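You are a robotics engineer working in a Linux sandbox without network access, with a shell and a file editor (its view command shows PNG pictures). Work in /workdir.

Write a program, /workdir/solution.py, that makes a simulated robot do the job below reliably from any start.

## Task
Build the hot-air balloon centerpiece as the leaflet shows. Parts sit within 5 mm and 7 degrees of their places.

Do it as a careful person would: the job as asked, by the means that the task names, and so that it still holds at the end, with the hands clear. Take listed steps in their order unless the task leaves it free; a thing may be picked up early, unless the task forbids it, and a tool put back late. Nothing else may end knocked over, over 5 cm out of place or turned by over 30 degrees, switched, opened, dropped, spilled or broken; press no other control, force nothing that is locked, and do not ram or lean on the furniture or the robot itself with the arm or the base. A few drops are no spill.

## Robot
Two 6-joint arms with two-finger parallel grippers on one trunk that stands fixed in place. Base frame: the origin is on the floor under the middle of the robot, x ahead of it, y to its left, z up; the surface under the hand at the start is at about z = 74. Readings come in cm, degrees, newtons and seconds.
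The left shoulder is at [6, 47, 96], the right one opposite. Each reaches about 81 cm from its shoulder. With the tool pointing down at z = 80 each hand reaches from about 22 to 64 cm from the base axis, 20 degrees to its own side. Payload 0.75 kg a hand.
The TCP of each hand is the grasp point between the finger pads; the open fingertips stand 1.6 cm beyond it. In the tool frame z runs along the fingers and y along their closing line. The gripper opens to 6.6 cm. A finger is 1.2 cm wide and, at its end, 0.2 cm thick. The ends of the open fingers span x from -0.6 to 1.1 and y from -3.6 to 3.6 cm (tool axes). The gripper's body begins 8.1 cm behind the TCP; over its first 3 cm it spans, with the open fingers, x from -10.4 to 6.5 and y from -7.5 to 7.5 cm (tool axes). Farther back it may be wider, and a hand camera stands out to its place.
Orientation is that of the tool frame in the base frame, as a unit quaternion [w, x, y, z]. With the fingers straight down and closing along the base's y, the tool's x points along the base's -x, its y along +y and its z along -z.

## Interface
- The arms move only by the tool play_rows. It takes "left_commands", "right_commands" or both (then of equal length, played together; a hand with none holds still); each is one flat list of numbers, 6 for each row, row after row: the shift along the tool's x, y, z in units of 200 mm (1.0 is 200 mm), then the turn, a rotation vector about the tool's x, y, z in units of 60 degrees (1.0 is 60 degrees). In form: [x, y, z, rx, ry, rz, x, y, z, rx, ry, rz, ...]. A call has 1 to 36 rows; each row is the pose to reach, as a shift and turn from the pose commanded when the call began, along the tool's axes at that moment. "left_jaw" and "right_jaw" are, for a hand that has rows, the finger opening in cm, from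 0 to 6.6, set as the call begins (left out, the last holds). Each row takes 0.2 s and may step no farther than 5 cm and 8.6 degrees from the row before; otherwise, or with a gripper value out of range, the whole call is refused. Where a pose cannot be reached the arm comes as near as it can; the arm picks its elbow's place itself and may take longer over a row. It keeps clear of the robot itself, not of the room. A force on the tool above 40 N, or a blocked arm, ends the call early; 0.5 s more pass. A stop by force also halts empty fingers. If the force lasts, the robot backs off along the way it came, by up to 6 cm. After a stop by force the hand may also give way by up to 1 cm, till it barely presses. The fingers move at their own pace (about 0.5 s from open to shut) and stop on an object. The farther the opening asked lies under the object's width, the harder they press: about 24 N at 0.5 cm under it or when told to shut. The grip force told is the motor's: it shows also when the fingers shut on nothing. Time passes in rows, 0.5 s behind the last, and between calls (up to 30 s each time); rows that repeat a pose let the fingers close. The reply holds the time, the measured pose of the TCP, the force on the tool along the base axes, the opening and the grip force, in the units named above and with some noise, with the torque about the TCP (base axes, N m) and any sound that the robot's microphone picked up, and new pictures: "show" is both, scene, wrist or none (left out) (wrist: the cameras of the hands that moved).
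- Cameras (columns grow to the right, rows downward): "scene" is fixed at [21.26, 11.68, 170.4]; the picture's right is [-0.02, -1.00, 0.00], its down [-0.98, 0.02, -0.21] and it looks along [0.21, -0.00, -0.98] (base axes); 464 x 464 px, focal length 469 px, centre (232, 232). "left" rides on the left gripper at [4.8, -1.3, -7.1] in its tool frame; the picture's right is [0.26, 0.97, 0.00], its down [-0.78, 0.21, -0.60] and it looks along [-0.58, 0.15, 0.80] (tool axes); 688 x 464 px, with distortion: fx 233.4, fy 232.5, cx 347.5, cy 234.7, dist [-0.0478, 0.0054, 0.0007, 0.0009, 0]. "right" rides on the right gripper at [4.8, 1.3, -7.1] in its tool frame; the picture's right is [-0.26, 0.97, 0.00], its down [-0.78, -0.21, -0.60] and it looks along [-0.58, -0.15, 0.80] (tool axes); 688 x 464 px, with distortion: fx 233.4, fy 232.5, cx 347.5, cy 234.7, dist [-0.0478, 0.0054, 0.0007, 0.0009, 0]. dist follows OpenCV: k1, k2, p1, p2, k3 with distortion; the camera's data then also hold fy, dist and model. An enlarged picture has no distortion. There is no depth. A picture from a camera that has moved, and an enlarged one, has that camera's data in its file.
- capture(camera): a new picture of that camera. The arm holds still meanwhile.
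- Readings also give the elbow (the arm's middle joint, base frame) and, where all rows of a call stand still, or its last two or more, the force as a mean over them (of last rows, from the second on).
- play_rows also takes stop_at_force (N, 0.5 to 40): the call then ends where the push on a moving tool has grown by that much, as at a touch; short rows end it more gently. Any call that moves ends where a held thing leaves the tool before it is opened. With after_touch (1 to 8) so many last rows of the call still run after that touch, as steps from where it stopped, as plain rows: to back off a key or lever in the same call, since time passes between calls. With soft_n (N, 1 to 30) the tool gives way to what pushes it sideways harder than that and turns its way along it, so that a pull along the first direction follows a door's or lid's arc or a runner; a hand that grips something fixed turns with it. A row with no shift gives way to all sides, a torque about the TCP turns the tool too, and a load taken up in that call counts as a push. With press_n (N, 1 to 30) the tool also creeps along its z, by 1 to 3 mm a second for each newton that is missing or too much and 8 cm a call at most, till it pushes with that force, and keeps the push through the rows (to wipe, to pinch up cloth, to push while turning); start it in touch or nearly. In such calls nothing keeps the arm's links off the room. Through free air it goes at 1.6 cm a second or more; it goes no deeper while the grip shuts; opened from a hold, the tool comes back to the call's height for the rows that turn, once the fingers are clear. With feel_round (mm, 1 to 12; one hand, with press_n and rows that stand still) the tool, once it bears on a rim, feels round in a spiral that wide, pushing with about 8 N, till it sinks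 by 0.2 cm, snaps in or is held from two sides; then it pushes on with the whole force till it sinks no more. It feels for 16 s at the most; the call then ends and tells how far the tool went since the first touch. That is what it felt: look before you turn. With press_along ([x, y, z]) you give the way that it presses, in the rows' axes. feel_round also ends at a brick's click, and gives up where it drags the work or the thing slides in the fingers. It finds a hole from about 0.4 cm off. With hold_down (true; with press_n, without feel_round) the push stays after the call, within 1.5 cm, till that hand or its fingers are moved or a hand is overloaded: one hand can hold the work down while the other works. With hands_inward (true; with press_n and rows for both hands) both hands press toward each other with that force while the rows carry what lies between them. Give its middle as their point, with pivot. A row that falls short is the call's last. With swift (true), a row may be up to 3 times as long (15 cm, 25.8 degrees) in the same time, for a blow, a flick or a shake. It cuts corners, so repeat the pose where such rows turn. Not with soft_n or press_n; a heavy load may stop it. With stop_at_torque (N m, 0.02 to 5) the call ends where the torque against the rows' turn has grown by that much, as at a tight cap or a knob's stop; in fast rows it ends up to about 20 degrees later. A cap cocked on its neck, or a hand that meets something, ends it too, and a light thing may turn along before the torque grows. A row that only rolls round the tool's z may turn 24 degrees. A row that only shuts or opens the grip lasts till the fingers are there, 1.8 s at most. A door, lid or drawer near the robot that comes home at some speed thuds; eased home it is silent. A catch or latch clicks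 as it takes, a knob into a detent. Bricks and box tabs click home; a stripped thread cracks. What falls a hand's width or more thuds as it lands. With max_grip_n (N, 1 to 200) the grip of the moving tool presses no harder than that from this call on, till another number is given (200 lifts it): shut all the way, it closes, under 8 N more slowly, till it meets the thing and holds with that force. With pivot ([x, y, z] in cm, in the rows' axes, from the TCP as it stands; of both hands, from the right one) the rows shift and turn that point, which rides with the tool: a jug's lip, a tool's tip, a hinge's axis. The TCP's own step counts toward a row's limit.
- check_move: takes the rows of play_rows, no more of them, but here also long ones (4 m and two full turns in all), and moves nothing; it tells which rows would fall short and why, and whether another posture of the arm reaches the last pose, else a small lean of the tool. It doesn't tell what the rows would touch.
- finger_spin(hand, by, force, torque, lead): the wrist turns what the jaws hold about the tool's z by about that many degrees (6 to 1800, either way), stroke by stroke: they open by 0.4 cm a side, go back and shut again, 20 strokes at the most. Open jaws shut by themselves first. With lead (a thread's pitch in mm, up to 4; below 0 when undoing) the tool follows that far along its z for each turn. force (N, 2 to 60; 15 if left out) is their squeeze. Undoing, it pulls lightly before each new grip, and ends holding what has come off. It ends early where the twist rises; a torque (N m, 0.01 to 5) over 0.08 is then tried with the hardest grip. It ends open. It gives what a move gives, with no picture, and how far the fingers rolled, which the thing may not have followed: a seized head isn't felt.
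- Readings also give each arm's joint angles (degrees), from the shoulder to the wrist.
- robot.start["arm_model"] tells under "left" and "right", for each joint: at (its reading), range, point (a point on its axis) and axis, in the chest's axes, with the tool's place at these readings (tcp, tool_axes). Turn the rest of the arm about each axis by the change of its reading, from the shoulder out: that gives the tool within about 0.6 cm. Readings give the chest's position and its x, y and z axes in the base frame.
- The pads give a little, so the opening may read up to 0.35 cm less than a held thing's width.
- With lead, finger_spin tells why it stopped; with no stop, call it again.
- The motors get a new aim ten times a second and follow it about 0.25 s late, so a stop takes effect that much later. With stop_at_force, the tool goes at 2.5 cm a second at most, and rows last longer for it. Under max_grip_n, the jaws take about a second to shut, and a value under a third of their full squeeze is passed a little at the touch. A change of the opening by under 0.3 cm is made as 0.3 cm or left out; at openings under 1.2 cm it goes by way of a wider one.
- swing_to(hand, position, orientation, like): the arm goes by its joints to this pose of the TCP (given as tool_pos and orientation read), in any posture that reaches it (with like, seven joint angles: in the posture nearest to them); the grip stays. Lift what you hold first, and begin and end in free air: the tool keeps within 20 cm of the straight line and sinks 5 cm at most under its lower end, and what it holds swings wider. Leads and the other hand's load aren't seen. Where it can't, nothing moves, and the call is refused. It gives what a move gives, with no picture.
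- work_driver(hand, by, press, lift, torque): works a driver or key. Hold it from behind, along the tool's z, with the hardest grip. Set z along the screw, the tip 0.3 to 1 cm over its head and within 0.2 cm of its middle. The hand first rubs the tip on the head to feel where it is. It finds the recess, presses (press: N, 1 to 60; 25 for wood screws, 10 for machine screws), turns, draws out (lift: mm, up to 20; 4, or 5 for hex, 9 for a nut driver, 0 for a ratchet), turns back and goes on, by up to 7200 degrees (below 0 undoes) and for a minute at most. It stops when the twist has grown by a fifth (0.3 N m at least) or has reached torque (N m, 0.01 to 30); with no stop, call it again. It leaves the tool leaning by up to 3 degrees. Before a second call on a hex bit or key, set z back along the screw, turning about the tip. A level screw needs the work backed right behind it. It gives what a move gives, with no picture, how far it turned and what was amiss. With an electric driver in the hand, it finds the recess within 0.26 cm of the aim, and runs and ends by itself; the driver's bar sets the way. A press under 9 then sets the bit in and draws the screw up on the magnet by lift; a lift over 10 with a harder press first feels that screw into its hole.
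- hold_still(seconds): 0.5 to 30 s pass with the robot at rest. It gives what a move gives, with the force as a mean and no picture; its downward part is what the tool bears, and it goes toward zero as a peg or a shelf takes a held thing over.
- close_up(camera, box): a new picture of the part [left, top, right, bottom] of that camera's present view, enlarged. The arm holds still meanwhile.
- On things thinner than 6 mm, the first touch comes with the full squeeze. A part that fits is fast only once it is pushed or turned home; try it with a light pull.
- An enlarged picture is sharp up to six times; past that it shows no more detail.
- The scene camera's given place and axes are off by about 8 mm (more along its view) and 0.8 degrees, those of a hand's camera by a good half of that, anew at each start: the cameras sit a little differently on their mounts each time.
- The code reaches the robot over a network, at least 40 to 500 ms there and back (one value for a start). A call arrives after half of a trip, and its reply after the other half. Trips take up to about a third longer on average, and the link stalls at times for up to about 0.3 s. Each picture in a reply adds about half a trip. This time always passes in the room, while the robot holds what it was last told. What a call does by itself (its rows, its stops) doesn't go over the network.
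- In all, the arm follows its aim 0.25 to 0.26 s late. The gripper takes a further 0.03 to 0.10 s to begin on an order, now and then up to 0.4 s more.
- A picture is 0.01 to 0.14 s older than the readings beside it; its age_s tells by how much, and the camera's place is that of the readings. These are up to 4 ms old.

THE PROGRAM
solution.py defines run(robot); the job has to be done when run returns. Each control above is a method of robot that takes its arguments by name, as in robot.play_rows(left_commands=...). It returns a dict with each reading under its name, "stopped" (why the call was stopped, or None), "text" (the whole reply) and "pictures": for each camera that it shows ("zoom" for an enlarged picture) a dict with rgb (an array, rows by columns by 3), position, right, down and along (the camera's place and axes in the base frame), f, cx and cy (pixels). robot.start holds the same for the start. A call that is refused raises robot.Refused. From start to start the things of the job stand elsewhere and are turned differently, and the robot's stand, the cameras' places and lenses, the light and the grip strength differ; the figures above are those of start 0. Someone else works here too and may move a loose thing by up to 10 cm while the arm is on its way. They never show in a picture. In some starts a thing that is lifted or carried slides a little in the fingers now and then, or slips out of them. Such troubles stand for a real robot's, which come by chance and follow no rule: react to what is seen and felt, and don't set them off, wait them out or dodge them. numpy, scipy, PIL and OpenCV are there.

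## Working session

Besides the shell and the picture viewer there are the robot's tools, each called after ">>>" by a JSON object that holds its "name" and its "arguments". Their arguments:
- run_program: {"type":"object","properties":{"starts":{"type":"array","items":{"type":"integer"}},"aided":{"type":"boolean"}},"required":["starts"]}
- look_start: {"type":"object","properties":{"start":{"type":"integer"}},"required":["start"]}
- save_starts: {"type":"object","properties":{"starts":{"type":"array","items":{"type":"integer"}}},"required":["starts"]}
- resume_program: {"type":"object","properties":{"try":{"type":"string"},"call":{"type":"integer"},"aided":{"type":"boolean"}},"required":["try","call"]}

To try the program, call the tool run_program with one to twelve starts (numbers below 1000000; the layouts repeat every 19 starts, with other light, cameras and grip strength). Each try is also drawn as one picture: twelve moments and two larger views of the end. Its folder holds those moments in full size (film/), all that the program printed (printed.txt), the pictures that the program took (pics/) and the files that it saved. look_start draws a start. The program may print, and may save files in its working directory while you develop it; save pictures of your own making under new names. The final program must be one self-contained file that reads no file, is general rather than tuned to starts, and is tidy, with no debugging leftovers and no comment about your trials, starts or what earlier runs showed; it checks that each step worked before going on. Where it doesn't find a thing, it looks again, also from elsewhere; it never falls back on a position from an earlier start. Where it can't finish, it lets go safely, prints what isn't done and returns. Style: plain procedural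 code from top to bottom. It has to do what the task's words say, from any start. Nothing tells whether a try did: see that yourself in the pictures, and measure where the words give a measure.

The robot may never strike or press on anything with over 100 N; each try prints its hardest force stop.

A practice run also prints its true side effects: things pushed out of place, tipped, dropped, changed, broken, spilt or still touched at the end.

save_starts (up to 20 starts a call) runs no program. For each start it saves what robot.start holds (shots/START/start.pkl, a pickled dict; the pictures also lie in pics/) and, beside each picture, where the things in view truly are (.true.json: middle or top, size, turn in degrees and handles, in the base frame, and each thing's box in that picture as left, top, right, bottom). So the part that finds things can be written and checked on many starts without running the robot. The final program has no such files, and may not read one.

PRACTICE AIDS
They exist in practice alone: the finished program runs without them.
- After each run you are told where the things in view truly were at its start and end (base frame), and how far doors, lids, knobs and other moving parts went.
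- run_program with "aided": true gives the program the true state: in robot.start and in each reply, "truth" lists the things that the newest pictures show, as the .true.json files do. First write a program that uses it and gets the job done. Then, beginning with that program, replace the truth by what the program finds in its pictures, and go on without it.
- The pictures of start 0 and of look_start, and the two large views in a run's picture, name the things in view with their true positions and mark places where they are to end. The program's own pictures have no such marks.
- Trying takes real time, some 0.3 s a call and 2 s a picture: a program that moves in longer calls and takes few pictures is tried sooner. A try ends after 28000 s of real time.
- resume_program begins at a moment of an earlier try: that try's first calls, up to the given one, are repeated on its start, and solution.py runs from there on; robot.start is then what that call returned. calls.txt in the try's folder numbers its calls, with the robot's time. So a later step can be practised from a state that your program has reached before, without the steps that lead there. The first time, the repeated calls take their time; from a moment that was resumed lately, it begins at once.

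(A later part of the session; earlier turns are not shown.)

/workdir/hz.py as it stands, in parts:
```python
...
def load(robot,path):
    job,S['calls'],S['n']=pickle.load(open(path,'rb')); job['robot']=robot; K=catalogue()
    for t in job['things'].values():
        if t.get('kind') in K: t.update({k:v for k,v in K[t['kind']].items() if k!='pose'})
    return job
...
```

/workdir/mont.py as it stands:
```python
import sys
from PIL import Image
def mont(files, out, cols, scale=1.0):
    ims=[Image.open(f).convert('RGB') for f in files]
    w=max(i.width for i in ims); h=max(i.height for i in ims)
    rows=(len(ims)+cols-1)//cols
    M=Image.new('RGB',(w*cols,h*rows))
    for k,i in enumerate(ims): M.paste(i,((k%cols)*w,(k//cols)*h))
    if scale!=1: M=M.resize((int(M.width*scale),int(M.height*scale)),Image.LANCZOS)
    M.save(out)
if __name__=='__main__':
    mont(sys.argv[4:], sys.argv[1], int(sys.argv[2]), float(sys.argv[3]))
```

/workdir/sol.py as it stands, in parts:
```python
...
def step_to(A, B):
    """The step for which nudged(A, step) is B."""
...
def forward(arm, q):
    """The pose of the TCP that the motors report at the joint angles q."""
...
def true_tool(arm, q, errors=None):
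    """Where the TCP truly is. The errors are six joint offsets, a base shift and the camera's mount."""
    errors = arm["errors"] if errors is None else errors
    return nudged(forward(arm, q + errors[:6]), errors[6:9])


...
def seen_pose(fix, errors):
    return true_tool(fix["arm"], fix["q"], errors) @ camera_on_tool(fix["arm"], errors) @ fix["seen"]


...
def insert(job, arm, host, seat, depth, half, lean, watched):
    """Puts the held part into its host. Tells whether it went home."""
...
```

```bash
cd /workdir && cut -c1-200 runs/019_start0/log.txt; head -5 runs/019_start0/calls.txt | cut -c1-200; tail -2 runs/019_start0/calls.txt | cut -c1-200; du -sh runs/019_start0; df -h /workdir | tail -1
```

```text
   0    0.0 > survey 
   0    0.0   > find [basket collar straw stand ..]
   1    3.9     = travel left [-11.69 -11.89  99.24  -0.    92.65   0.31] -> True at [ 35.02  52.89 108.13] F [1.5, 0.1, 0.4] gap 6.59 
   2   10.3     = travel right [-11.69 -11.88  99.23  -0.    92.66   0.31] -> True at [ 34.77 -53.13 107.52] F [-0.4, 0.3, -0.5] gap 6.59 
   3   10.3     fit [1] basket sh 1.00 vw 1.00 x [-0.11 -0.06  0.    0.   -0.    0.15] err [0.04 1.65 0.  ] yaw 0.1 tilt 0.0/0
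   4   10.3     fit [2] basket sh 1.00 vw 1.00 x [-0.06 -0.25  0.    0.01  0.    0.07] err [-0.02  1.4   0.01] yaw 0.2 tilt 0.0/0
   4   10.3     fit [1] collar sh 0.96 vw 1.00 x [-0.18  0.09  0.   -0.   -0.    0.51] err [0.1  1.64 0.  ] yaw 0.5 tilt 0.0/0
   5   10.3     fit [3] collar sh 1.00 vw 1.00 x [-0.15  0.05  0.    0.   -0.    0.02] err [-0.05  1.69  0.01] yaw 0.5 tilt 0.0/0
   5   10.3     fit [1] straw stand sh 0.23 vw 0.86 x [ 0.02 -0.04  0.    0.   -0.    0.21] 
   5   10.3     fit [1] straw stand sh 0.25 vw 0.94 x [ 0.09 -0.07 -0.   -0.   -0.    0.58] 
   5   10.3     fit [1] straw stand sh 0.59 vw 0.23 x [ 0.01  0.07  0.   -0.   -0.    0.72] 
   5   10.3     fit [1] straw stand sh 0.18 vw 0.92 x [ 0.06  0.03 -0.   -0.    0.   -0.29] 
   5   10.3     fit [1] straw stand sh 0.19 vw 0.93 x [-0.08  0.01  0.    0.   -0.    1.52] 
   5   10.3     fit [1] straw stand sh 0.12 vw 1.00 x [ 0.05 -0.04  0.   -0.    0.   -3.08] 
   5   10.3     fit [1] straw stand sh 0.00 vw 1.00 x [0. 0. 0. 0. 0. 0.] 
   5   10.3     fit [1] balloon sh 0.99 vw 0.85 x [-0.05 -0.01  0.    0.   -0.    0.39] err [0.3  1.49 0.  ] yaw 0.4 tilt 0.0/0
   6   10.3     fit [4] balloon sh 1.00 vw 1.00 x [-0.18 -0.02  0.    0.   -0.    0.12] err [0.13 1.47 0.  ] yaw 0.5 tilt 0.0/0
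   6   10.3     fit [1] sign stand sh 0.81 vw 0.59 x [-0.13 -0.01  0.   -0.    0.    5.84] 
   7   10.3     fit [5] sign stand sh 0.83 vw 1.00 x [-0.63 -0.25  0.    0.01 -0.01  0.52] 
   7   10.3     fit [1] cup sh 0.07 vw 1.00 x [ 0.01  0.    0.   -0.    0.   -0.  ] err [ 29.51 -11.95   0.  ] yaw 0.0 tilt 0.0/0
   7   10.3     fit [1] cup sh 0.67 vw 0.28 x [ 0.   -0.02  0.    0.   -0.   -0.  ] err [ 22.31 -40.01   0.  ] yaw 0.0 tilt 0.0/0
   7   10.3     fit [1] cup sh 0.21 vw 0.52 x [ 0.01 -0.01  0.    0.   -0.    0.  ] err [30.3  -7.99  0.  ] yaw 0.0 tilt 0.0/0
   7   10.3     fit [1] cup sh 0.05 vw 0.33 x [-0.03  0.02 -0.   -0.   -0.    0.  ] err [ 25.45 -41.89  -0.  ] yaw 0.0 tilt 0.0/0
   7   10.3     fit [1] cup sh 0.00 vw 0.22 x [ 0.  0. -0. -0.  0. -0.] err [ 26.09 -45.23  -0.  ] yaw 0.0 tilt 0.0/0
   8   10.3     fit [6] straw stand sh 0.59 vw 0.09 x [-0.   -0.03  0.    0.    0.    3.63] 
   8   10.3     fit [6] straw stand sh 0.16 vw 0.86 x [-0.02 -0.01  0.   -0.    0.    0.38] 
   8   10.3     fit [6] straw stand sh 0.09 vw 0.56 x [-0.02 -0.   -0.   -0.   -0.    0.22] 
   8   10.3     fit [6] straw stand sh 0.12 vw 0.71 x [0.09 0.03 0.   0.   0.   0.34] 
   8   10.3     fit [6] straw stand sh 0.01 vw 0.55 x [-0.01 -0.02 -0.    0.   -0.   -0.  ] 
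   8   10.3     fit [6] straw stand sh 0.10 vw 0.40 x [-0.07 -0.   -0.   -0.   -0.   -0.34] 
   8   10.3     fit [6] straw stand sh 0.08 vw 0.38 x [-0.02  0.13 -0.    0.    0.    0.55] 
   8   10.3     fit [6] cup sh 0.80 vw 0.28 x [ 0.01 -0.02  0.   -0.   -0.   -0.  ] err [ 22.32 -40.01   0.  ] yaw 0.0 tilt 0.0/0
   8   10.3     fit [6] cup sh 0.00 vw 0.00 x [0. 0. 0. 0. 0. 0.] err [ 20.65 -46.46   0.  ] yaw 0.0 tilt 0.0/0
   8   10.3     fit [6] cup sh 0.00 vw 0.03 x [0. 0. 0. 0. 0. 0.] err [ 23.04 -46.64   0.  ] yaw 0.0 tilt 0.0/0
   8   10.3     fit [6] cup sh 0.06 vw 0.28 x [-0.08  0.02 -0.   -0.   -0.   -0.  ] err [ 25.23 -41.9   -0.  ] yaw 0.0 tilt 0.0/0
   9   10.3     fit [7] straw stand sh 0.90 vw 1.00 x [-0.12 -0.19  0.    0.    0.    0.5 ] 
  10   10.3     fit [8] straw stand sh 0.85 vw 1.00 x [-0.01 -0.34  0.    0.01  0.    0.1 ] 
  10   10.3     fit [7] cup sh 0.06 vw 0.98 x [ 0.02 -0.01  0.    0.    0.   -0.  ] err [ 29.45 -11.89   0.  ] yaw 0.0 tilt 0.0/0
  10   10.3     fit [7] cup sh 0.12 vw 0.82 x [ 0.02 -0.04  0.    0.   -0.    0.  ] err [30.22 -7.89  0.  ] yaw 0.0 tilt 0.0/0
  10   10.3     fit [7] cup sh 0.02 vw 1.00 x [ 0.01  0.02  0.   -0.    0.   -0.  ] err [29.43  0.04  0.  ] yaw 0.0 tilt 0.0/0
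  10   10.3     fit [7] cup sh 0.49 vw 1.00 x [ 0.02  0.01  0.    0.   -0.   -0.  ] err [-0.12  1.86  0.  ] yaw 0.0 tilt 0.0/0
  11   10.3     fit [9] cup sh 0.95 vw 1.00 x [-0.09 -0.14  0.    0.   -0.    0.01] err [-0.21  1.72  0.  ] yaw 0.0 tilt 0.0/0
  11   10.3   < find  -> None  [12.2s]
  11   10.3   > study left straw stand [[0 15 26 ..] [0 15 24 ..] [0 15 24 ..] ..]
  12   26.7     = travel left [21.62 11.58 98.72 -1.65 63.89 14.97] -> True at [45.29 31.95 93.39] F [2.3, -0.5, 0.1] gap 6.59 
  12   26.7     = aim_camera left arr(36, 3) -22.30 15 26 0 [straw stand] -> True  
  13   26.7     fit [10] straw stand sh 0.11 vw 1.00 x [ 0.41 -0.27 -0.71 -1.47 -1.28 -2.16] 
  13   26.7     fit [10] straw stand sh 0.38 vw 1.00 x [ 0.01 -0.92 -0.11 -0.2  -3.43  3.88] 
  13   26.7     fit [10] straw stand sh 0.56 vw 1.00 x [ 0.12 -0.13 -0.5  -1.28  0.53 -2.31] 
  13   26.7     = take_fix left straw stand -> True  trust 1.00 
  14   33.1     = travel left [ 36.19   6.46 101.17 -14.05  65.44 -45.5 ] -> True at [41.57 27.08 97.19] F [1.9, -1.1, 0.5] gap 6.59 
  14   33.1     = aim_camera left arr(36, 3) -23.55 15 24 80 [straw stand] -> True  
  15   33.1     fit [11] straw stand sh 0.29 vw 1.00 x [-0.51  0.01 -0.07 -0.54  3.07  0.23] 
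  15   33.1     fit [11] straw stand sh 0.88 vw 1.00 x [-0.14  0.04 -0.   -0.01  3.61  0.33] 
  15   33.1     = take_fix left straw stand -> True  trust 0.76 
  17   42.1     = travel left [ 16.94  -3.03 113.89  10.24  56.89  80.95] -> True at [41.07 33.98 96.6 ] F [3.8, -1.6, 0.2] gap 6.59 
  17   42.1     = aim_camera left arr(36, 3) -22.62 15 24 -80 [straw stand] -> True  
  18   42.1     fit [12] straw stand sh 0.35 vw 1.00 x [-0.01 -0.44 -0.12 -2.29 -1.45 -2.01] 
  18   42.1     fit [12] straw stand sh 0.51 vw 1.00 x [ 0.08 -0.11 -0.02 -2.2  -0.69 -0.48] 
  18   42.1     fit [12] straw stand sh 0.57 vw 1.00 x [ 0.18 -0.29 -0.27 -3.35  0.48 -0.64] 
  18   42.1     = take_fix left straw stand -> True  trust 0.74 
  19   47.9     = travel left [ 52.16  -4.86 120.55 -31.8   62.26  90.39] -> True at [34.45 26.78 96.57] F [2.4, -1.6, 1.0] gap 6.59 
  19   47.9     = aim_camera left arr(36, 3) 7.47 40 26 0 [straw stand] -> True  
  20   47.9     fit [13] straw stand sh 0.40 vw 1.00 x [ 0.3   0.19 -0.52  1.6   0.65  1.  ] 
  20   47.9     fit [13] straw stand sh 0.88 vw 1.00 x [-0.26  0.05  0.07  1.17  2.37  0.98] 
  20   47.9     = take_fix left straw stand -> True  trust 0.68 
  20   47.9   < study  -> None  [5.6s]
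  20   47.9   > study right balloon [[0 15 26 ..] [0 15 24 ..] [0 15 24 ..] ..]
  21   54.4     = travel left [-11.62 -12.69  98.76   4.55  95.93  -3.26] -> True at [ 34.79  52.84 107.81] F [-2.3, -0.2, -1.6] gap 6.59 
  22   60.3     = travel right [32.61 44.46 33.97  5.08 94.76 25.37] -> True at [ 52.88 -14.47  99.43] F [-4.4, -3.5, -1.9] gap 6.59 
  22   60.3     = aim_camera right arr(204, 3) 37.37 15 26 0 [balloon] -> True  
  23   60.3     fit [14] balloon sh 0.13 vw 1.00 x [ 0.23 -0.33  0.01 -0.62 -0.91  0.78] err [0.26 1.22 0.01] yaw 1.3 tilt 1.1/0
  23   60.3     fit [14] balloon sh 0.99 vw 1.00 x [ 0.4   0.24 -0.38  1.11 -1.41 -0.19] err [ 0.78  0.75 -0.38] yaw -1.7 tilt 1.8/0
  23   60.3     = take_fix right balloon -> True err [-0.2  -0.01  0.  ] yaw -1.7 tilt 0.0/0 trust 1.00 
  24   65.0     = travel right [28.42 28.43 69.34 11.4  68.81 68.06] -> True at [ 50.93 -18.03  96.4 ] F [4.5, 1.8, 0.1] gap 6.59 
  24   65.0     = aim_camera right arr(204, 3) 36.40 15 24 80 [balloon] -> True  
  25   65.0     fit [15] balloon sh 0.99 vw 1.00 x [-0.13  0.03 -0.24  0.4   0.05  0.19] err [-0.33 -0.02 -0.24] yaw -1.5 tilt 0.4/0
  25   65.0     = take_fix right balloon -> True err [-0.4   0.12  0.  ] yaw -1.0 tilt 0.0/0 trust 0.98 
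  27   73.7     = travel right [ 43.78  34.54  57.82 -10.67  73.8  -69.71] -> True at [ 49.01 -11.07  97.42] F [-1.8, -2.2, -0.6] gap 6.59 
  27   73.7     = aim_camera right arr(204, 3) 36.62 15 24 -80 [balloon] -> True  
  28   73.7     fit [16] balloon sh 1.00 vw 1.00 x [ 0.21  0.05 -0.09  0.14 -0.83 -0.05] err [-0.28  0.16 -0.09] yaw -1.1 tilt 0.8/0
  28   73.7     = take_fix right balloon -> True err [-0.56  0.09  0.  ] yaw -0.7 tilt 0.0/0 trust 0.98 
  29   77.7     = travel right [ 22.36  17.79  88.83  26.56  51.04 -55.74] -> True at [ 50.27 -20.85  97.46] F [4.0, 2.3, 0.6] gap 6.59 
  29   77.7     = aim_camera right arr(204, 3) 66.70 40 26 0 [balloon] -> True  
  30   77.7     fit [17] balloon sh 0.99 vw 1.00 x [-0.12  0.37  0.03  0.37  0.19  0.49] err [-0.66  0.42  0.03] yaw -0.2 tilt 0.4/0
  30   77.7     = take_fix right balloon -> True err [-0.56  0.2   0.  ] yaw -0.3 tilt 0.0/0 trust 0.99 
  30   77.7   < study  -> None  
  30   77.7   > study left collar [[0 20 24 ..]]
  31   82.6     = travel right [-11.69 -12.09  99.91  -0.18  90.07   1.48] -> True at [ 34.83 -53.26 107.99] F [-0.2, -0.5, 1.1] gap 6.59 
  32   88.0     = travel left [44.8  41.64 42.82  4.9  86.57 -5.31] -> True at [47.45  5.66 96.42] F [-4.2, 4.8, -2.6] gap 6.59 
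  32   88.0     = aim_camera left arr(24, 3) -46.53 20 24 0 [collar] -> True  
  33   88.0     fit [18] collar sh 0.02 vw 1.00 x [-0.05 -0.06 -0.01  0.01 -0.01  0.07] err [-0.1   1.63 -0.01] yaw 0.6 tilt 0.0/0
  33   88.0     fit [18] collar sh 0.95 vw 1.00 x [ 1.21 -0.18 -0.    0.75  0.48 -0.28] err [1.92 1.91 0.  ] yaw 4.2 tilt 0.9/0
  33   88.0     = take_fix left collar -> True err [1.95 1.85 0.  ] yaw 3.9 tilt 0.0/0 trust 0.98 
  33   88.0   < study  -> None  
  33   88.0   > study left basket [[0 20 24 ..]]
  34   93.4     = travel left [48.51 14.43 90.87  4.39 89.84 -3.94] -> True at [31.18 18.88 94.97] F [-0.1, 1.3, -0.7] gap 6.59 
  34   93.4     = aim_camera left arr(72, 3) -49.14 20 24 0 [basket] -> True  
  35   93.4     fit [19] basket sh 0.14 vw 1.00 x [0.1  0.03 0.26 1.78 2.18 1.82] err [0.21 1.37 0.2 ] yaw 2.0 tilt 2.8/0
  35   93.4     fit [19] basket sh 0.27 vw 1.00 x [ 0.83 -0.06 -0.34  2.45  3.86 -3.28] err [ 1.97  1.25 -0.44] yaw 0.9 tilt 4.6/0
  35   93.4     fit [19] basket sh 0.94 vw 1.00 x [ 0.09  0.03  0.2   1.93 -0.1  -1.01] err [2.2  1.67 0.14] yaw 3.2 tilt 1.9/0
  35   93.4     = take_fix left basket -> True err [2.16 1.06 0.  ] yaw 1.5 tilt 0.0/0 trust 0.72 
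  35   93.4   < study  -> None  
  35   93.4   > study left sign stand [[0 20 24 ..]]
  36  100.1     = travel left [20.42 44.34 37.9   9.04 98.68 23.66] -> True at [57.75 25.9  97.02] F [-0.8, 0.7, 0.7] gap 6.59 
  36  100.1     = aim_camera left arr(24, 3) -25.29 20 24 0 [sign stand] -> True  
  37  100.1     fit [20] sign stand sh 0.15 vw 1.00 x [-0.26 -0.29  0.01 -0.13 -0.1   0.08] 
  37  100.1     fit [20] sign stand sh 0.22 vw 1.00 x [ 0.41 -0.01  0.    0.06 -4.11  2.94] 
  37  100.1     fit [20] sign stand sh 0.88 vw 1.00 x [ 0.03  0.05  0.04 -0.17  0.39  1.76] 
  37  100.1     = take_fix left sign stand -> True  trust 0.96 
  37  100.1   < study  -> None  
  37  100.1   > study left cup [[0 20 24 ..]]
  38  108.7     = travel left [ 23.94 -21.9  128.43   5.18  65.34  -5.2 ] -> True at [30.54 35.76 97.66] F [1.3, -0.5, -0.1] gap 6.59 
  38  108.7     = aim_camera left arr(48, 3) -27.50 20 24 0 [cup] -> True  
  39  108.7     fit [21] cup sh 0.03 vw 1.00 x [ 0.04  0.07  0.01 -0.05  0.04 -0.  ] err [-0.17  1.79  0.01] yaw 0.0 tilt 0.1/0
  39  108.7     fit [21] cup sh 0.91 vw 1.00 x [ 0.98 -0.09 -0.32 -1.24 -1.8   0.15] err [ 1.63  0.84 -0.31] yaw 0.0 tilt 2.2/0
  39  108.7     = take_fix left cup -> True err [1.56 0.64 0.  ] yaw 0.0 tilt 0.0/0 trust 0.73 
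  39  108.7   < study  -> None  
  39  108.7 < survey  -> None  [23.4s]
  39  108.7 SAVED survey call 39
  39  108.7 [-0.08  0.68 -0.65 -4.38 -2.84  1.33 -0.    0.   -0.15  0.25 -0.14 -0.16  0.27 -0.19 -0.03]
  39  108.7 [ 0.    0.19 -0.13  0.18  2.05 -1.17 -0.    0.    0.28  0.2   0.17 -0.47  0.   -0.2  -0.03]
  39  108.7 > place_basket 
  39  108.7   > shift basket [[9.00 <[34.5  2.  74. ] y180 t0>] [8.00 <[34.5  2.  74. ] y-150 t0>] [7.00 <[34.5  2.  74. ] y-120 t0>] ..]
  39  108.7     > take basket [[9.00 <[34.5  2.  74. ] y180 t0>] [8.00 <[34.5  2.  74. ] y-150 t0>] [7.00 <[34.5  2.  74. ] y-120 t0>] ..]
  40  113.1       = travel left [-11.61 -12.56  99.59   4.38  95.78  -1.02] -> True at [ 34.67  52.76 107.66] F [-1.7, 0.4, -1.7] gap 6.59 
  40  113.1       = plan_carry basket [[9.00 <[34.5  2.  74. ] y180 t0>] [8.00 <[34.5  2.  74. ] y-150 t0>] [7.00 <[34.5  2.  74. ] y-120 t0>] ..] [left right] -> [left <[0.3  3.07 4.25] y0 t180> <[34
  40  113.1       > pick left basket <[0.3  3.07 4.25] y0 t180>
  41  119.4         = travel left [44.82 26.29 99.69  4.38 56.82 50.72] -> True at [37.01 16.59 82.37] F [-1.0, 1.0, 0.8] gap 4.0 
  42  119.4         fit [22] basket sh 0.94 vw 0.84 x [-0.03 -0.01 -0.01  0.72  0.16  0.15] err [ 2.18  0.93 -0.04] yaw 1.5 tilt 0.7/0
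  42  119.4         = look left basket 2.00 -> True  
  43  121.6         = settle left <[36.65 16.49 80.87] y-162 t179> [0.3 0.  1. ] 0.15 3 -> True at [36.76 16.55 80.95] F [-1.6, 1.2, 0.0] gap 4.0 
  45  125.3         = settle left <[36.64 16.52 78.27] y-162 t179> [0.3 0.  1. ] 0.12 4 -> True at [36.74 16.53 78.35] F [-2.2, 2.5, -0.3] gap 4.0 
  46  125.3         fit [23] basket sh 0.96 vw 0.74 x [ 0.   -0.04 -0.    0.1   0.07  0.05] err [ 2.18  0.89 -0.05] yaw 1.5 tilt 0.8/0
  46  125.3         = look left basket 0.50 -> True  
  47  128.3         = set_jaw left 0 30 -> None at [36.83 16.48 78.37] F [-1.4, 1.7, 0.0] gap 2.08 
  48  131.5         along <[36.83 16.48 81.87] y167 t179> miss [-0.45  0.48 -1.06  1.18  1.13  0.05] at [36.39 16.96 80.82] F [-0.1, -1.3, -4.9] gap 2.08 
  48  131.5       < pick  -> True  
  48  131.5     < take  -> [left <[34.5  2.  74. ] y-30 t0>]  
  49  136.4     = travel left [54.46 43.44 72.    4.53 67.07 23.16] -> True at [36.34  4.85 79.61] F [-0.2, 0.6, -2.3] gap 2.08 
  50  136.4     fit [24] basket sh 0.94 vw 0.72 x [-0.23 -0.21  0.03 -0.06 -0.1  -2.27] err [ 2.4   0.89 -0.13] yaw 2.1 tilt 1.1/1
  50  136.4     = see_load left -> True  
  51  139.4     along <[36.45  4.65 78.1 ] y-124 t180> miss [-0.15  0.14  0.25  0.47  0.23 -0.1 ] at [36.29  4.79 78.35] F [-6.3, 8.1, 3.7] gap 2.08 
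  53  142.3     = set_jaw left 4.00 -> None at [36.34  4.81 78.36] F [-3.6, 6.0, 0.5] gap 3.97 
  54  145.1     = let_go left -> None at [36.22  5.03 82.61] F [1.6, -1.3, -1.4] gap 3.97 
  55  145.1     fit [25] basket sh 0.93 vw 0.82 x [-0.06  0.22 -0.05  0.7  -0.33 -0.18] err [ 2.39  0.79 -0.07] yaw 1.6 tilt 0.8/0
  55  145.1     = look left basket 3.00 -> True  
  55  145.1   < shift  -> None  
  55  145.1 < place_basket  -> None  
  55  145.1 SAVED placed call 55
  55  145.1 > study left basket [[0 15 18 ..] [0 10 17 ..] [0 10 17 ..] ..]
  56  149.1   = travel left [49.17 36.44 77.37 23.93 68.3  39.83] -> True at [34.81  4.25 84.99] F [1.8, -3.5, -0.6] gap 3.97 
  56  149.1   = aim_camera left arr(72, 3) -57.57 15 18 0 [basket] -> True  
  57  149.1   fit [26] basket sh 0.95 vw 0.93 x [ 0.04  0.02  0.05  0.13  0.3  -0.02] err [ 2.44  0.81 -0.02] yaw 1.6 tilt 0.8/0
  57  149.1   = take_fix left basket -> True err [2.51 0.7  0.  ] yaw 1.2 tilt 0.0/0 trust 0.89 
  59  159.8   = travel left [ 67.91  30.69  91.06 -21.6   45.62 -97.34] -> True at [31.29  1.06 84.37] F [-1.1, 2.4, -1.1] gap 3.97 
  59  159.8   = aim_camera left arr(72, 3) -57.54 10 17 80 [basket] -> True  
  60  159.8   fit [27] basket sh 0.95 vw 0.95 x [ 0.02  0.21 -0.05  0.41 -0.49  0.23] err [ 2.52  0.89 -0.07] yaw 1.5 tilt 0.6/0
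  60  159.8   = take_fix left basket -> True err [2.49 0.85 0.  ] yaw 1.6 tilt 0.0/0 trust 0.86 
  62  169.4   = travel left [47.88 42.09 69.35 25.84 75.5  45.05] -> True at [35.65  3.8  84.66] F [-2.3, 3.6, 0.1] gap 3.97 
  62  169.4   = aim_camera left arr(72, 3) -57.47 10 17 -80 [basket] -> True  
  63  169.4   fit [28] basket sh 0.95 vw 0.96 x [-0.    0.01  0.01  0.62 -0.07  0.04] err [ 2.49  0.84 -0.01] yaw 1.6 tilt 0.6/0
  63  169.4   = take_fix left basket -> True err [2.52 0.77 0.  ] yaw 1.4 tilt 0.0/0 trust 0.91 
  64  173.1   = travel left [64.25 31.2  88.05 -9.68 54.18 53.46] -> True at [31.37  3.11 84.22] F [-1.2, 1.2, -0.6] gap 3.97 
  64  173.1   = aim_camera left arr(72, 3) -17.49 35 17 0 [basket] -> True  
  65  173.1   fit [29] basket sh 0.99 vw 0.88 x [-0.01  0.06  0.01  0.65 -0.23  0.03] err [ 2.51  0.81 -0.01] yaw 1.4 tilt 0.7/0
  65  173.1   = take_fix left basket -> True err [2.53 0.74 0.  ] yaw 1.5 tilt 0.0/0 trust 0.79 
  66  178.8   = travel left [ 51.5   34.26  82.51  17.66  56.53 -54.3 ] -> True at [35.99  3.59 84.59] F [2.5, -1.6, -0.6] gap 3.97 
  66  178.8   = aim_camera left arr(72, 3) -97.50 35 17 0 [basket] -> True  
  67  178.8   fit [30] basket sh 0.97 vw 0.81 x [ 0.05 -0.05  0.03 -0.   -0.29  0.12] err [2.57 0.69 0.03] yaw 1.6 tilt 0.3/0
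  67  178.8   = take_fix left basket -> True err [2.52 0.75 0.  ] yaw 1.6 tilt 0.0/0 trust 0.96 
  68  183.6   = travel left [  49.5    22.99  118.45   90.14   17.5  -105.03] -> True at [33.76  7.48 82.3 ] F [-0.9, -0.2, 0.1] gap 3.97 
  68  183.6   = aim_camera left arr(72, 3) -57.51 60 17 0 [basket] -> True  
  69  183.6   fit [31] basket sh 0.95 vw 0.92 x [ 0.04 -0.14  0.07 -0.34 -0.19  0.12] err [2.56 0.62 0.07] yaw 1.7 tilt 0.4/0
  69  183.6   = take_fix left basket -> True err [2.48 0.82 0.  ] yaw 1.7 tilt 0.0/0 trust 0.96 
  69  183.6 < study  -> None  [5.1s]
  69  183.6 > study right basket [[0 15 18 ..] [0 10 17 ..] [0 10 17 ..] ..]
  70  189.3   = travel left [-11.58 -12.49  99.71   4.33  95.76  -1.02] -> True at [ 34.74  52.61 108.16] F [-1.2, -0.7, -1.1] gap 3.97 
  71  195.9   = travel right [ 62.86  50.61  49.84  -9.96  80.56 -23.05] -> True at [34.23  0.96 85.7 ] F [-2.2, -4.4, -0.8] gap 6.59 
  71  195.9   = aim_camera right arr(72, 3) 59.92 15 18 0 [basket] -> True  
  72  195.9   fit [32] basket sh 0.05 vw 0.97 x [-0.08 -0.05 -0.64  0.18 -0.81 -1.8 ] err [ 2.32  0.8  -0.66] yaw -0.1 tilt 0.8/0
  72  195.9   fit [32] basket sh 0.10 vw 0.97 x [-0.08  0.01 -0.04  0.28  1.49 -0.71] err [ 1.71  0.53 -0.02] yaw -1.0 tilt 1.5/0
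  72  195.9   fit [32] basket sh 0.06 vw 0.92 x [-0.   -0.07  0.04  0.96 -0.5   0.55] err [2.52 2.12 0.01] yaw 8.2 tilt 1.1/0
  72  195.9   = take_fix right basket -> False err [2.48 0.82 0.  ] yaw 1.7 tilt 0.0/0 trust 0.96 
  72  195.9   > find [basket]
  73  203.2     = travel right [-11.69 -12.09  99.91  -0.18  90.07   1.48] -> True at [ 34.98 -52.97 107.94] F [1.2, 0.1, 0.1] gap 6.59 
  74  203.2     fit [33] basket sh 1.00 vw 0.97 x [-0.07  0.02  0.    0.   -0.   -1.65] err [0.03 1.47 0.  ] yaw 0.3 tilt 0.0/0
  75  203.2     fit [34] basket sh 1.00 vw 1.00 x [-0.11 -0.19  0.    0.01 -0.    0.02] err [-0.08  1.28  0.01] yaw 0.4 tilt 0.0/0
  75  203.2   < find  -> None  
  76  210.4   = travel right [54.08 47.84 58.79 14.67 77.   37.96] -> True at [32.96 -0.67 84.12] F [-3.6, -6.0, -1.4] gap 6.59 
  76  210.4   = aim_camera right arr(72, 3) 62.38 10 17 80 [basket] -> True  
  77  210.4   fit [35] basket sh 0.22 vw 0.90 x [ 0.14  0.14 -0.09  0.01 -0.26 -0.83] err [ 0.03  1.44 -0.09] yaw -0.5 tilt 0.3/0
  77  210.4   fit [35] basket sh 0.97 vw 0.97 x [ 0.06 -0.14 -0.14  0.14 -0.09 -0.76] err [-0.79  0.16 -0.14] yaw -0.4 tilt 0.2/0
  77  210.4   = take_fix right basket -> True err [-0.85  0.11  0.  ] yaw -0.3 tilt 0.0/0 trust 0.99 
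  78  216.1   = travel right [ 64.01  53.94  45.73  -6.74  87.17 -16.01] -> True at [31.99  0.67 84.33] F [0.5, -1.1, -0.8] gap 6.59 
  78  216.1   = aim_camera right arr(72, 3) 62.51 10 17 -80 [basket] -> True  
  79  216.1   fit [36] basket sh 0.99 vw 0.97 x [ 0.13 -0.04 -0.04  0.   -0.26 -0.01] err [-0.73  0.07 -0.05] yaw -0.3 tilt 0.3/0
  79  216.1   = take_fix right basket -> True err [-0.81  0.1   0.  ] yaw 0.0 tilt 0.0/0 trust 0.98 
  80  220.4   = travel right [ 50.26  39.91  76.66  22.17  60.21 -33.99] -> True at [33.59 -2.79 82.83] F [4.0, 4.1, -1.6] gap 6.59 
  80  220.4   = aim_camera right arr(72, 3) 102.47 35 17 0 [basket] -> True  
  81  220.4   fit [37] basket sh 0.97 vw 0.97 x [ 0.    0.03  0.01 -0.49 -0.42  0.04] err [-0.82  0.15  0.01] yaw 0.1 tilt 0.6/0
  81  220.4   = take_fix right basket -> True err [-0.85  0.08  0.  ] yaw 0.1 tilt 0.0/0 trust 0.93 
  82  225.4   = travel right [ 64.72  26.11 102.04  -8.16  30.13  76.74] -> True at [28.28 -3.49 83.21] F [0.2, 1.2, -0.4] gap 6.59 
  82  225.4   = aim_camera right arr(72, 3) 22.51 35 17 0 [basket] -> True  
  83  225.4   fit [38] basket sh 0.93 vw 0.94 x [ 0.01 -0.02 -0.01 -0.04  0.29 -0.21] err [-0.84  0.07 -0.  ] yaw -0.1 tilt 0.3/0
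  83  225.4   = take_fix right basket -> True err [-0.83  0.06  0.  ] yaw 0.2 tilt 0.0/0 trust 0.96 
  84  232.1   = travel right [  52.35   24.6   117.89   89.29   13.62 -107.56] -> True at [30.91 -5.65 81.96] F [1.7, 1.2, -1.4] gap 6.59 
  84  232.1   = aim_camera right arr(72, 3) 62.47 60 17 0 [basket] -> True  
  85  232.1   fit [39] basket sh 0.87 vw 0.93 x [ 0.03 -0.01  0.01 -0.01 -0.48 -0.11] err [-0.82  0.05  0.01] yaw 0.1 tilt 0.5/0
  85  232.1   = take_fix right basket -> True err [-0.82  0.05  0.  ] yaw -0.1 tilt 0.0/0 trust 0.95 
  86  238.1   = travel right [ 60.92  40.65  57.15  -2.92  84.04 -29.76] -> True at [32.44 -2.06 90.5 ] F [-2.0, -5.8, -1.5] gap 6.59 
  86  238.1   = aim_camera right arr(72, 3) 92.45 15 24 0 [basket] -> True  
  87  238.1   fit [40] basket sh 0.97 vw 0.95 x [ 0.04 -0.01 -0.01 -0.12  0.    0.12] err [-0.77  0.04 -0.  ] yaw -0.0 tilt 0.1/0
  87  238.1   = take_fix right basket -> True err [-0.81  0.05  0.  ] yaw -0.0 tilt 0.0/0 trust 0.98 
  87  238.1 < study  -> None  [6.0s]
  87  238.1 [-0.11  0.6  -0.58 -4.33 -3.    1.33 -0.   -0.   -0.05  0.23 -0.05 -0.03  0.49 -0.09 -0.03]
  87  238.1 [-0.02  0.3  -0.08  0.32  2.2  -1.59  0.   -0.    0.18  0.25  0.16 -0.8  -0.09 -0.41 -0.03]
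  87  238.1 SAVED studied call 87
1 3.9 s play_rows
2 10.3 s play_rows
3 10.3 s close_up
4 11.5 s close_up
5 11.8 s close_up
86 238.1 s play_rows
87 238.1 s close_up
62M	runs/019_start0
/dev/vda        252G  2.7G   79G   4% /
```

```bash
cd /workdir && cat > tmp/e1.py <<'EOF'
import sys; sys.path.insert(0,'/workdir')
from hz import *
job=load(None,'runs/019_start0/studied.job')
off=dict(left=np.array([2.5,0.8,0]),right=np.array([-0.8,0.05,0]))
for f in job['fixes']:
    a=f['arm']; d=step_to(forward(a,f['q']),true_tool(a,f['q']))
    print(a['side'],f['q'],'est-read',d,' true-read',d[:3]-off[a['side']], 'trust %.2f'%f['trust'], step_to(f['series']['pose'],seen_pose(f,a['errors'])))
EOF
python3 tmp/e1.py; cd runs/019_start0; python3 ../../mont.py ../../tmp/a.png 3 0.8 v010.jpg v011.jpg v012.jpg v013.jpg v020.jpg v021.jpg
```

```text
left [21.84 12.34 98.64 -2.2  63.78 15.37] est-read [ 1.77  0.77  0.02  2.4  -4.25 -0.34]  true-read [-0.73 -0.03  0.02] trust 0.11 [ 0.29  0.06 -0.51  0.62 -3.72  0.1 ]
left [ 36.2    6.81 100.76 -14.51  65.63 -45.28] est-read [ 1.89  0.16  0.34  1.07 -4.74 -0.76]  true-read [-0.61 -0.64  0.34] trust 0.89 [ 0.01  0.01 -0.02 -0.18  0.24 -0.02]
left [ 17.08  -3.27 114.17  10.42  56.5   81.03] est-read [ 1.61  0.95 -0.03  2.88 -3.8   0.24]  true-read [-0.89  0.15 -0.03] trust 0.19 [ 0.25 -0.11 -0.33 -0.13 -3.13  0.62]
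left [ 52.21  -5.23 120.71 -32.22  62.03  90.87] est-read [ 1.66 -0.75  0.56 -0.62 -4.27 -2.15]  true-read [-0.84 -1.55  0.56] trust 0.77 [-0.1  -0.04  0.07 -0.29  0.35 -0.11]
right [33.06 45.36 32.17  4.89 96.07 26.02] est-read [-0.66 -0.33 -0.14 -1.14  1.98  1.82]  true-read [ 0.14 -0.38 -0.14] trust 0.94 [-0.04  0.03  0.23  0.15  0.2   0.09]
right [28.89 28.51 69.67 11.6  68.32 67.88] est-read [-0.69 -0.22 -0.19 -0.97  1.84  1.9 ]  true-read [ 0.11 -0.27 -0.19] trust 0.99 [-0.03 -0.01  0.05  0.1   0.06  0.01]
right [ 43.84  34.77  57.28 -11.48  74.21 -69.43] est-read [-0.55 -0.46 -0.26 -1.89  1.91  1.06]  true-read [ 0.25 -0.51 -0.26] trust 0.99 [-0.02  0.01 -0.06 -0.02  0.17  0.05]
right [ 22.46  18.11  88.47  26.97  51.28 -56.14] est-read [-0.7   0.01 -0.23 -0.63  1.49  2.2 ]  true-read [ 0.1  -0.04 -0.23] trust 0.96 [-0.07  0.03  0.05  0.46  0.06  0.23]
left [45.04 43.54 39.79  4.16 88.52 -5.09] est-read [ 2.    0.28 -0.21  0.8  -4.95  2.02]  true-read [-0.5  -0.52 -0.21] trust 0.96 [-0.01  0.    0.07 -0.2  -0.   -0.03]
left [48.3  14.46 91.57  4.1  89.16 -3.84] est-read [ 2.03  0.09 -0.5   0.81 -5.31  0.3 ]  true-read [-0.47 -0.71 -0.5 ] trust 0.87 [-0.03  0.04  0.08  0.51  0.11  0.09]
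left [20.44 44.57 37.32  9.53 98.84 23.59] est-read [ 1.72  1.03 -0.51  2.98 -4.08  2.41]  true-read [-0.78  0.23 -0.51] trust 0.88 [-0.01 -0.01  0.03 -0.51  0.17 -0.11]
left [ 24.02 -22.83 129.52   5.22  64.23  -5.36] est-read [ 1.77  0.76  0.12  2.42 -4.26  0.32]  true-read [-0.73 -0.04  0.12] trust 0.70 [ 0.13  0.06 -0.26 -1.32 -1.82 -9.07]
left [49.41 36.64 77.09 23.83 68.03 39.91] est-read [ 1.84  0.21 -0.8   1.09 -4.83  0.63]  true-read [-0.66 -0.59 -0.8 ] trust 0.90 [-0.01 -0.01  0.    0.48 -0.02  0.06]
left [ 67.83  30.98  90.81 -21.8   45.91 -97.14] est-read [ 1.24 -1.03  0.28 -1.86 -3.65 -1.99]  true-read [-1.26 -1.83  0.28] trust 0.83 [ 0.    0.06 -0.02  0.4  -0.42  0.02]
left [48.02 41.81 69.03 25.81 75.75 45.2 ] est-read [ 1.83  0.27 -0.98  1.4  -4.87  0.91]  true-read [-0.67 -0.53 -0.98] trust 0.90 [-0.    0.01  0.    0.45 -0.04  0.06]
left [64.42 31.38 88.04 -9.89 54.43 53.58] est-read [ 1.62 -0.74  0.06 -1.41 -4.31 -1.27]  true-read [-0.88 -1.54  0.06] trust 0.77 [-0.03  0.05  0.01  0.51 -0.19 -0.05]
left [ 51.38  34.28  82.09  17.46  56.16 -54.15] est-read [ 1.81  0.04 -0.44  0.48 -4.74  0.17]  true-read [-0.69 -0.76 -0.44] trust 0.96 [ 0.04 -0.01  0.02  0.09 -0.17  0.08]
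left [  49.29   22.97  118.33   89.78   16.74 -104.96] est-read [ 0.94  0.61 -0.68  2.97 -3.06 -0.39]  true-read [-1.56 -0.19 -0.68] trust 0.96 [ 0.02 -0.02  0.02 -0.12 -0.07  0.13]
right [54.76 48.26 57.64 13.7  77.75 38.96] est-read [-0.55 -0.57  0.03 -1.29  1.62  1.94]  true-read [ 0.25 -0.62  0.03] trust 0.97 [-0.04  0.01 -0.01  0.22  0.02 -0.01]
right [ 63.94  54.39  44.91  -7.42  87.7  -16.24] est-read [-0.43 -0.67  0.02 -2.13  1.59  1.22]  true-read [ 0.37 -0.72  0.02] trust 0.99 [ 0.02 -0.   -0.02  0.04  0.08  0.01]
right [ 50.6   40.31  76.33  22.04  59.97 -33.93] est-read [-0.65 -0.45 -0.03 -0.99  1.53  2.08]  true-read [ 0.15 -0.5  -0.03] trust 0.93 [ 0.01  0.    0.   -0.37 -0.22  0.03]
right [ 64.57  25.86 102.05  -7.97  30.06  76.63] est-read [-0.27 -0.69 -0.31 -2.49  0.63  1.03]  true-read [ 0.53 -0.74 -0.31] trust 0.94 [-0.01  0.    0.01  0.04  0.23 -0.11]
right [  52.44   24.53  117.47   88.52   13.56 -106.67] est-read [-0.66  0.34  0.13  0.71  0.72  2.3 ]  true-read [0.14 0.29 0.13] trust 0.94 [ 0.01 -0.01  0.01 -0.01 -0.3  -0.06]
right [ 60.67  41.17  56.98  -3.52  84.55 -29.2 ] est-read [-0.45 -0.62 -0.01 -2.    1.59  1.39]  true-read [ 0.35 -0.67 -0.01] trust 0.98 [ 0.02 -0.01 -0.01 -0.11  0.05  0.11]
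```

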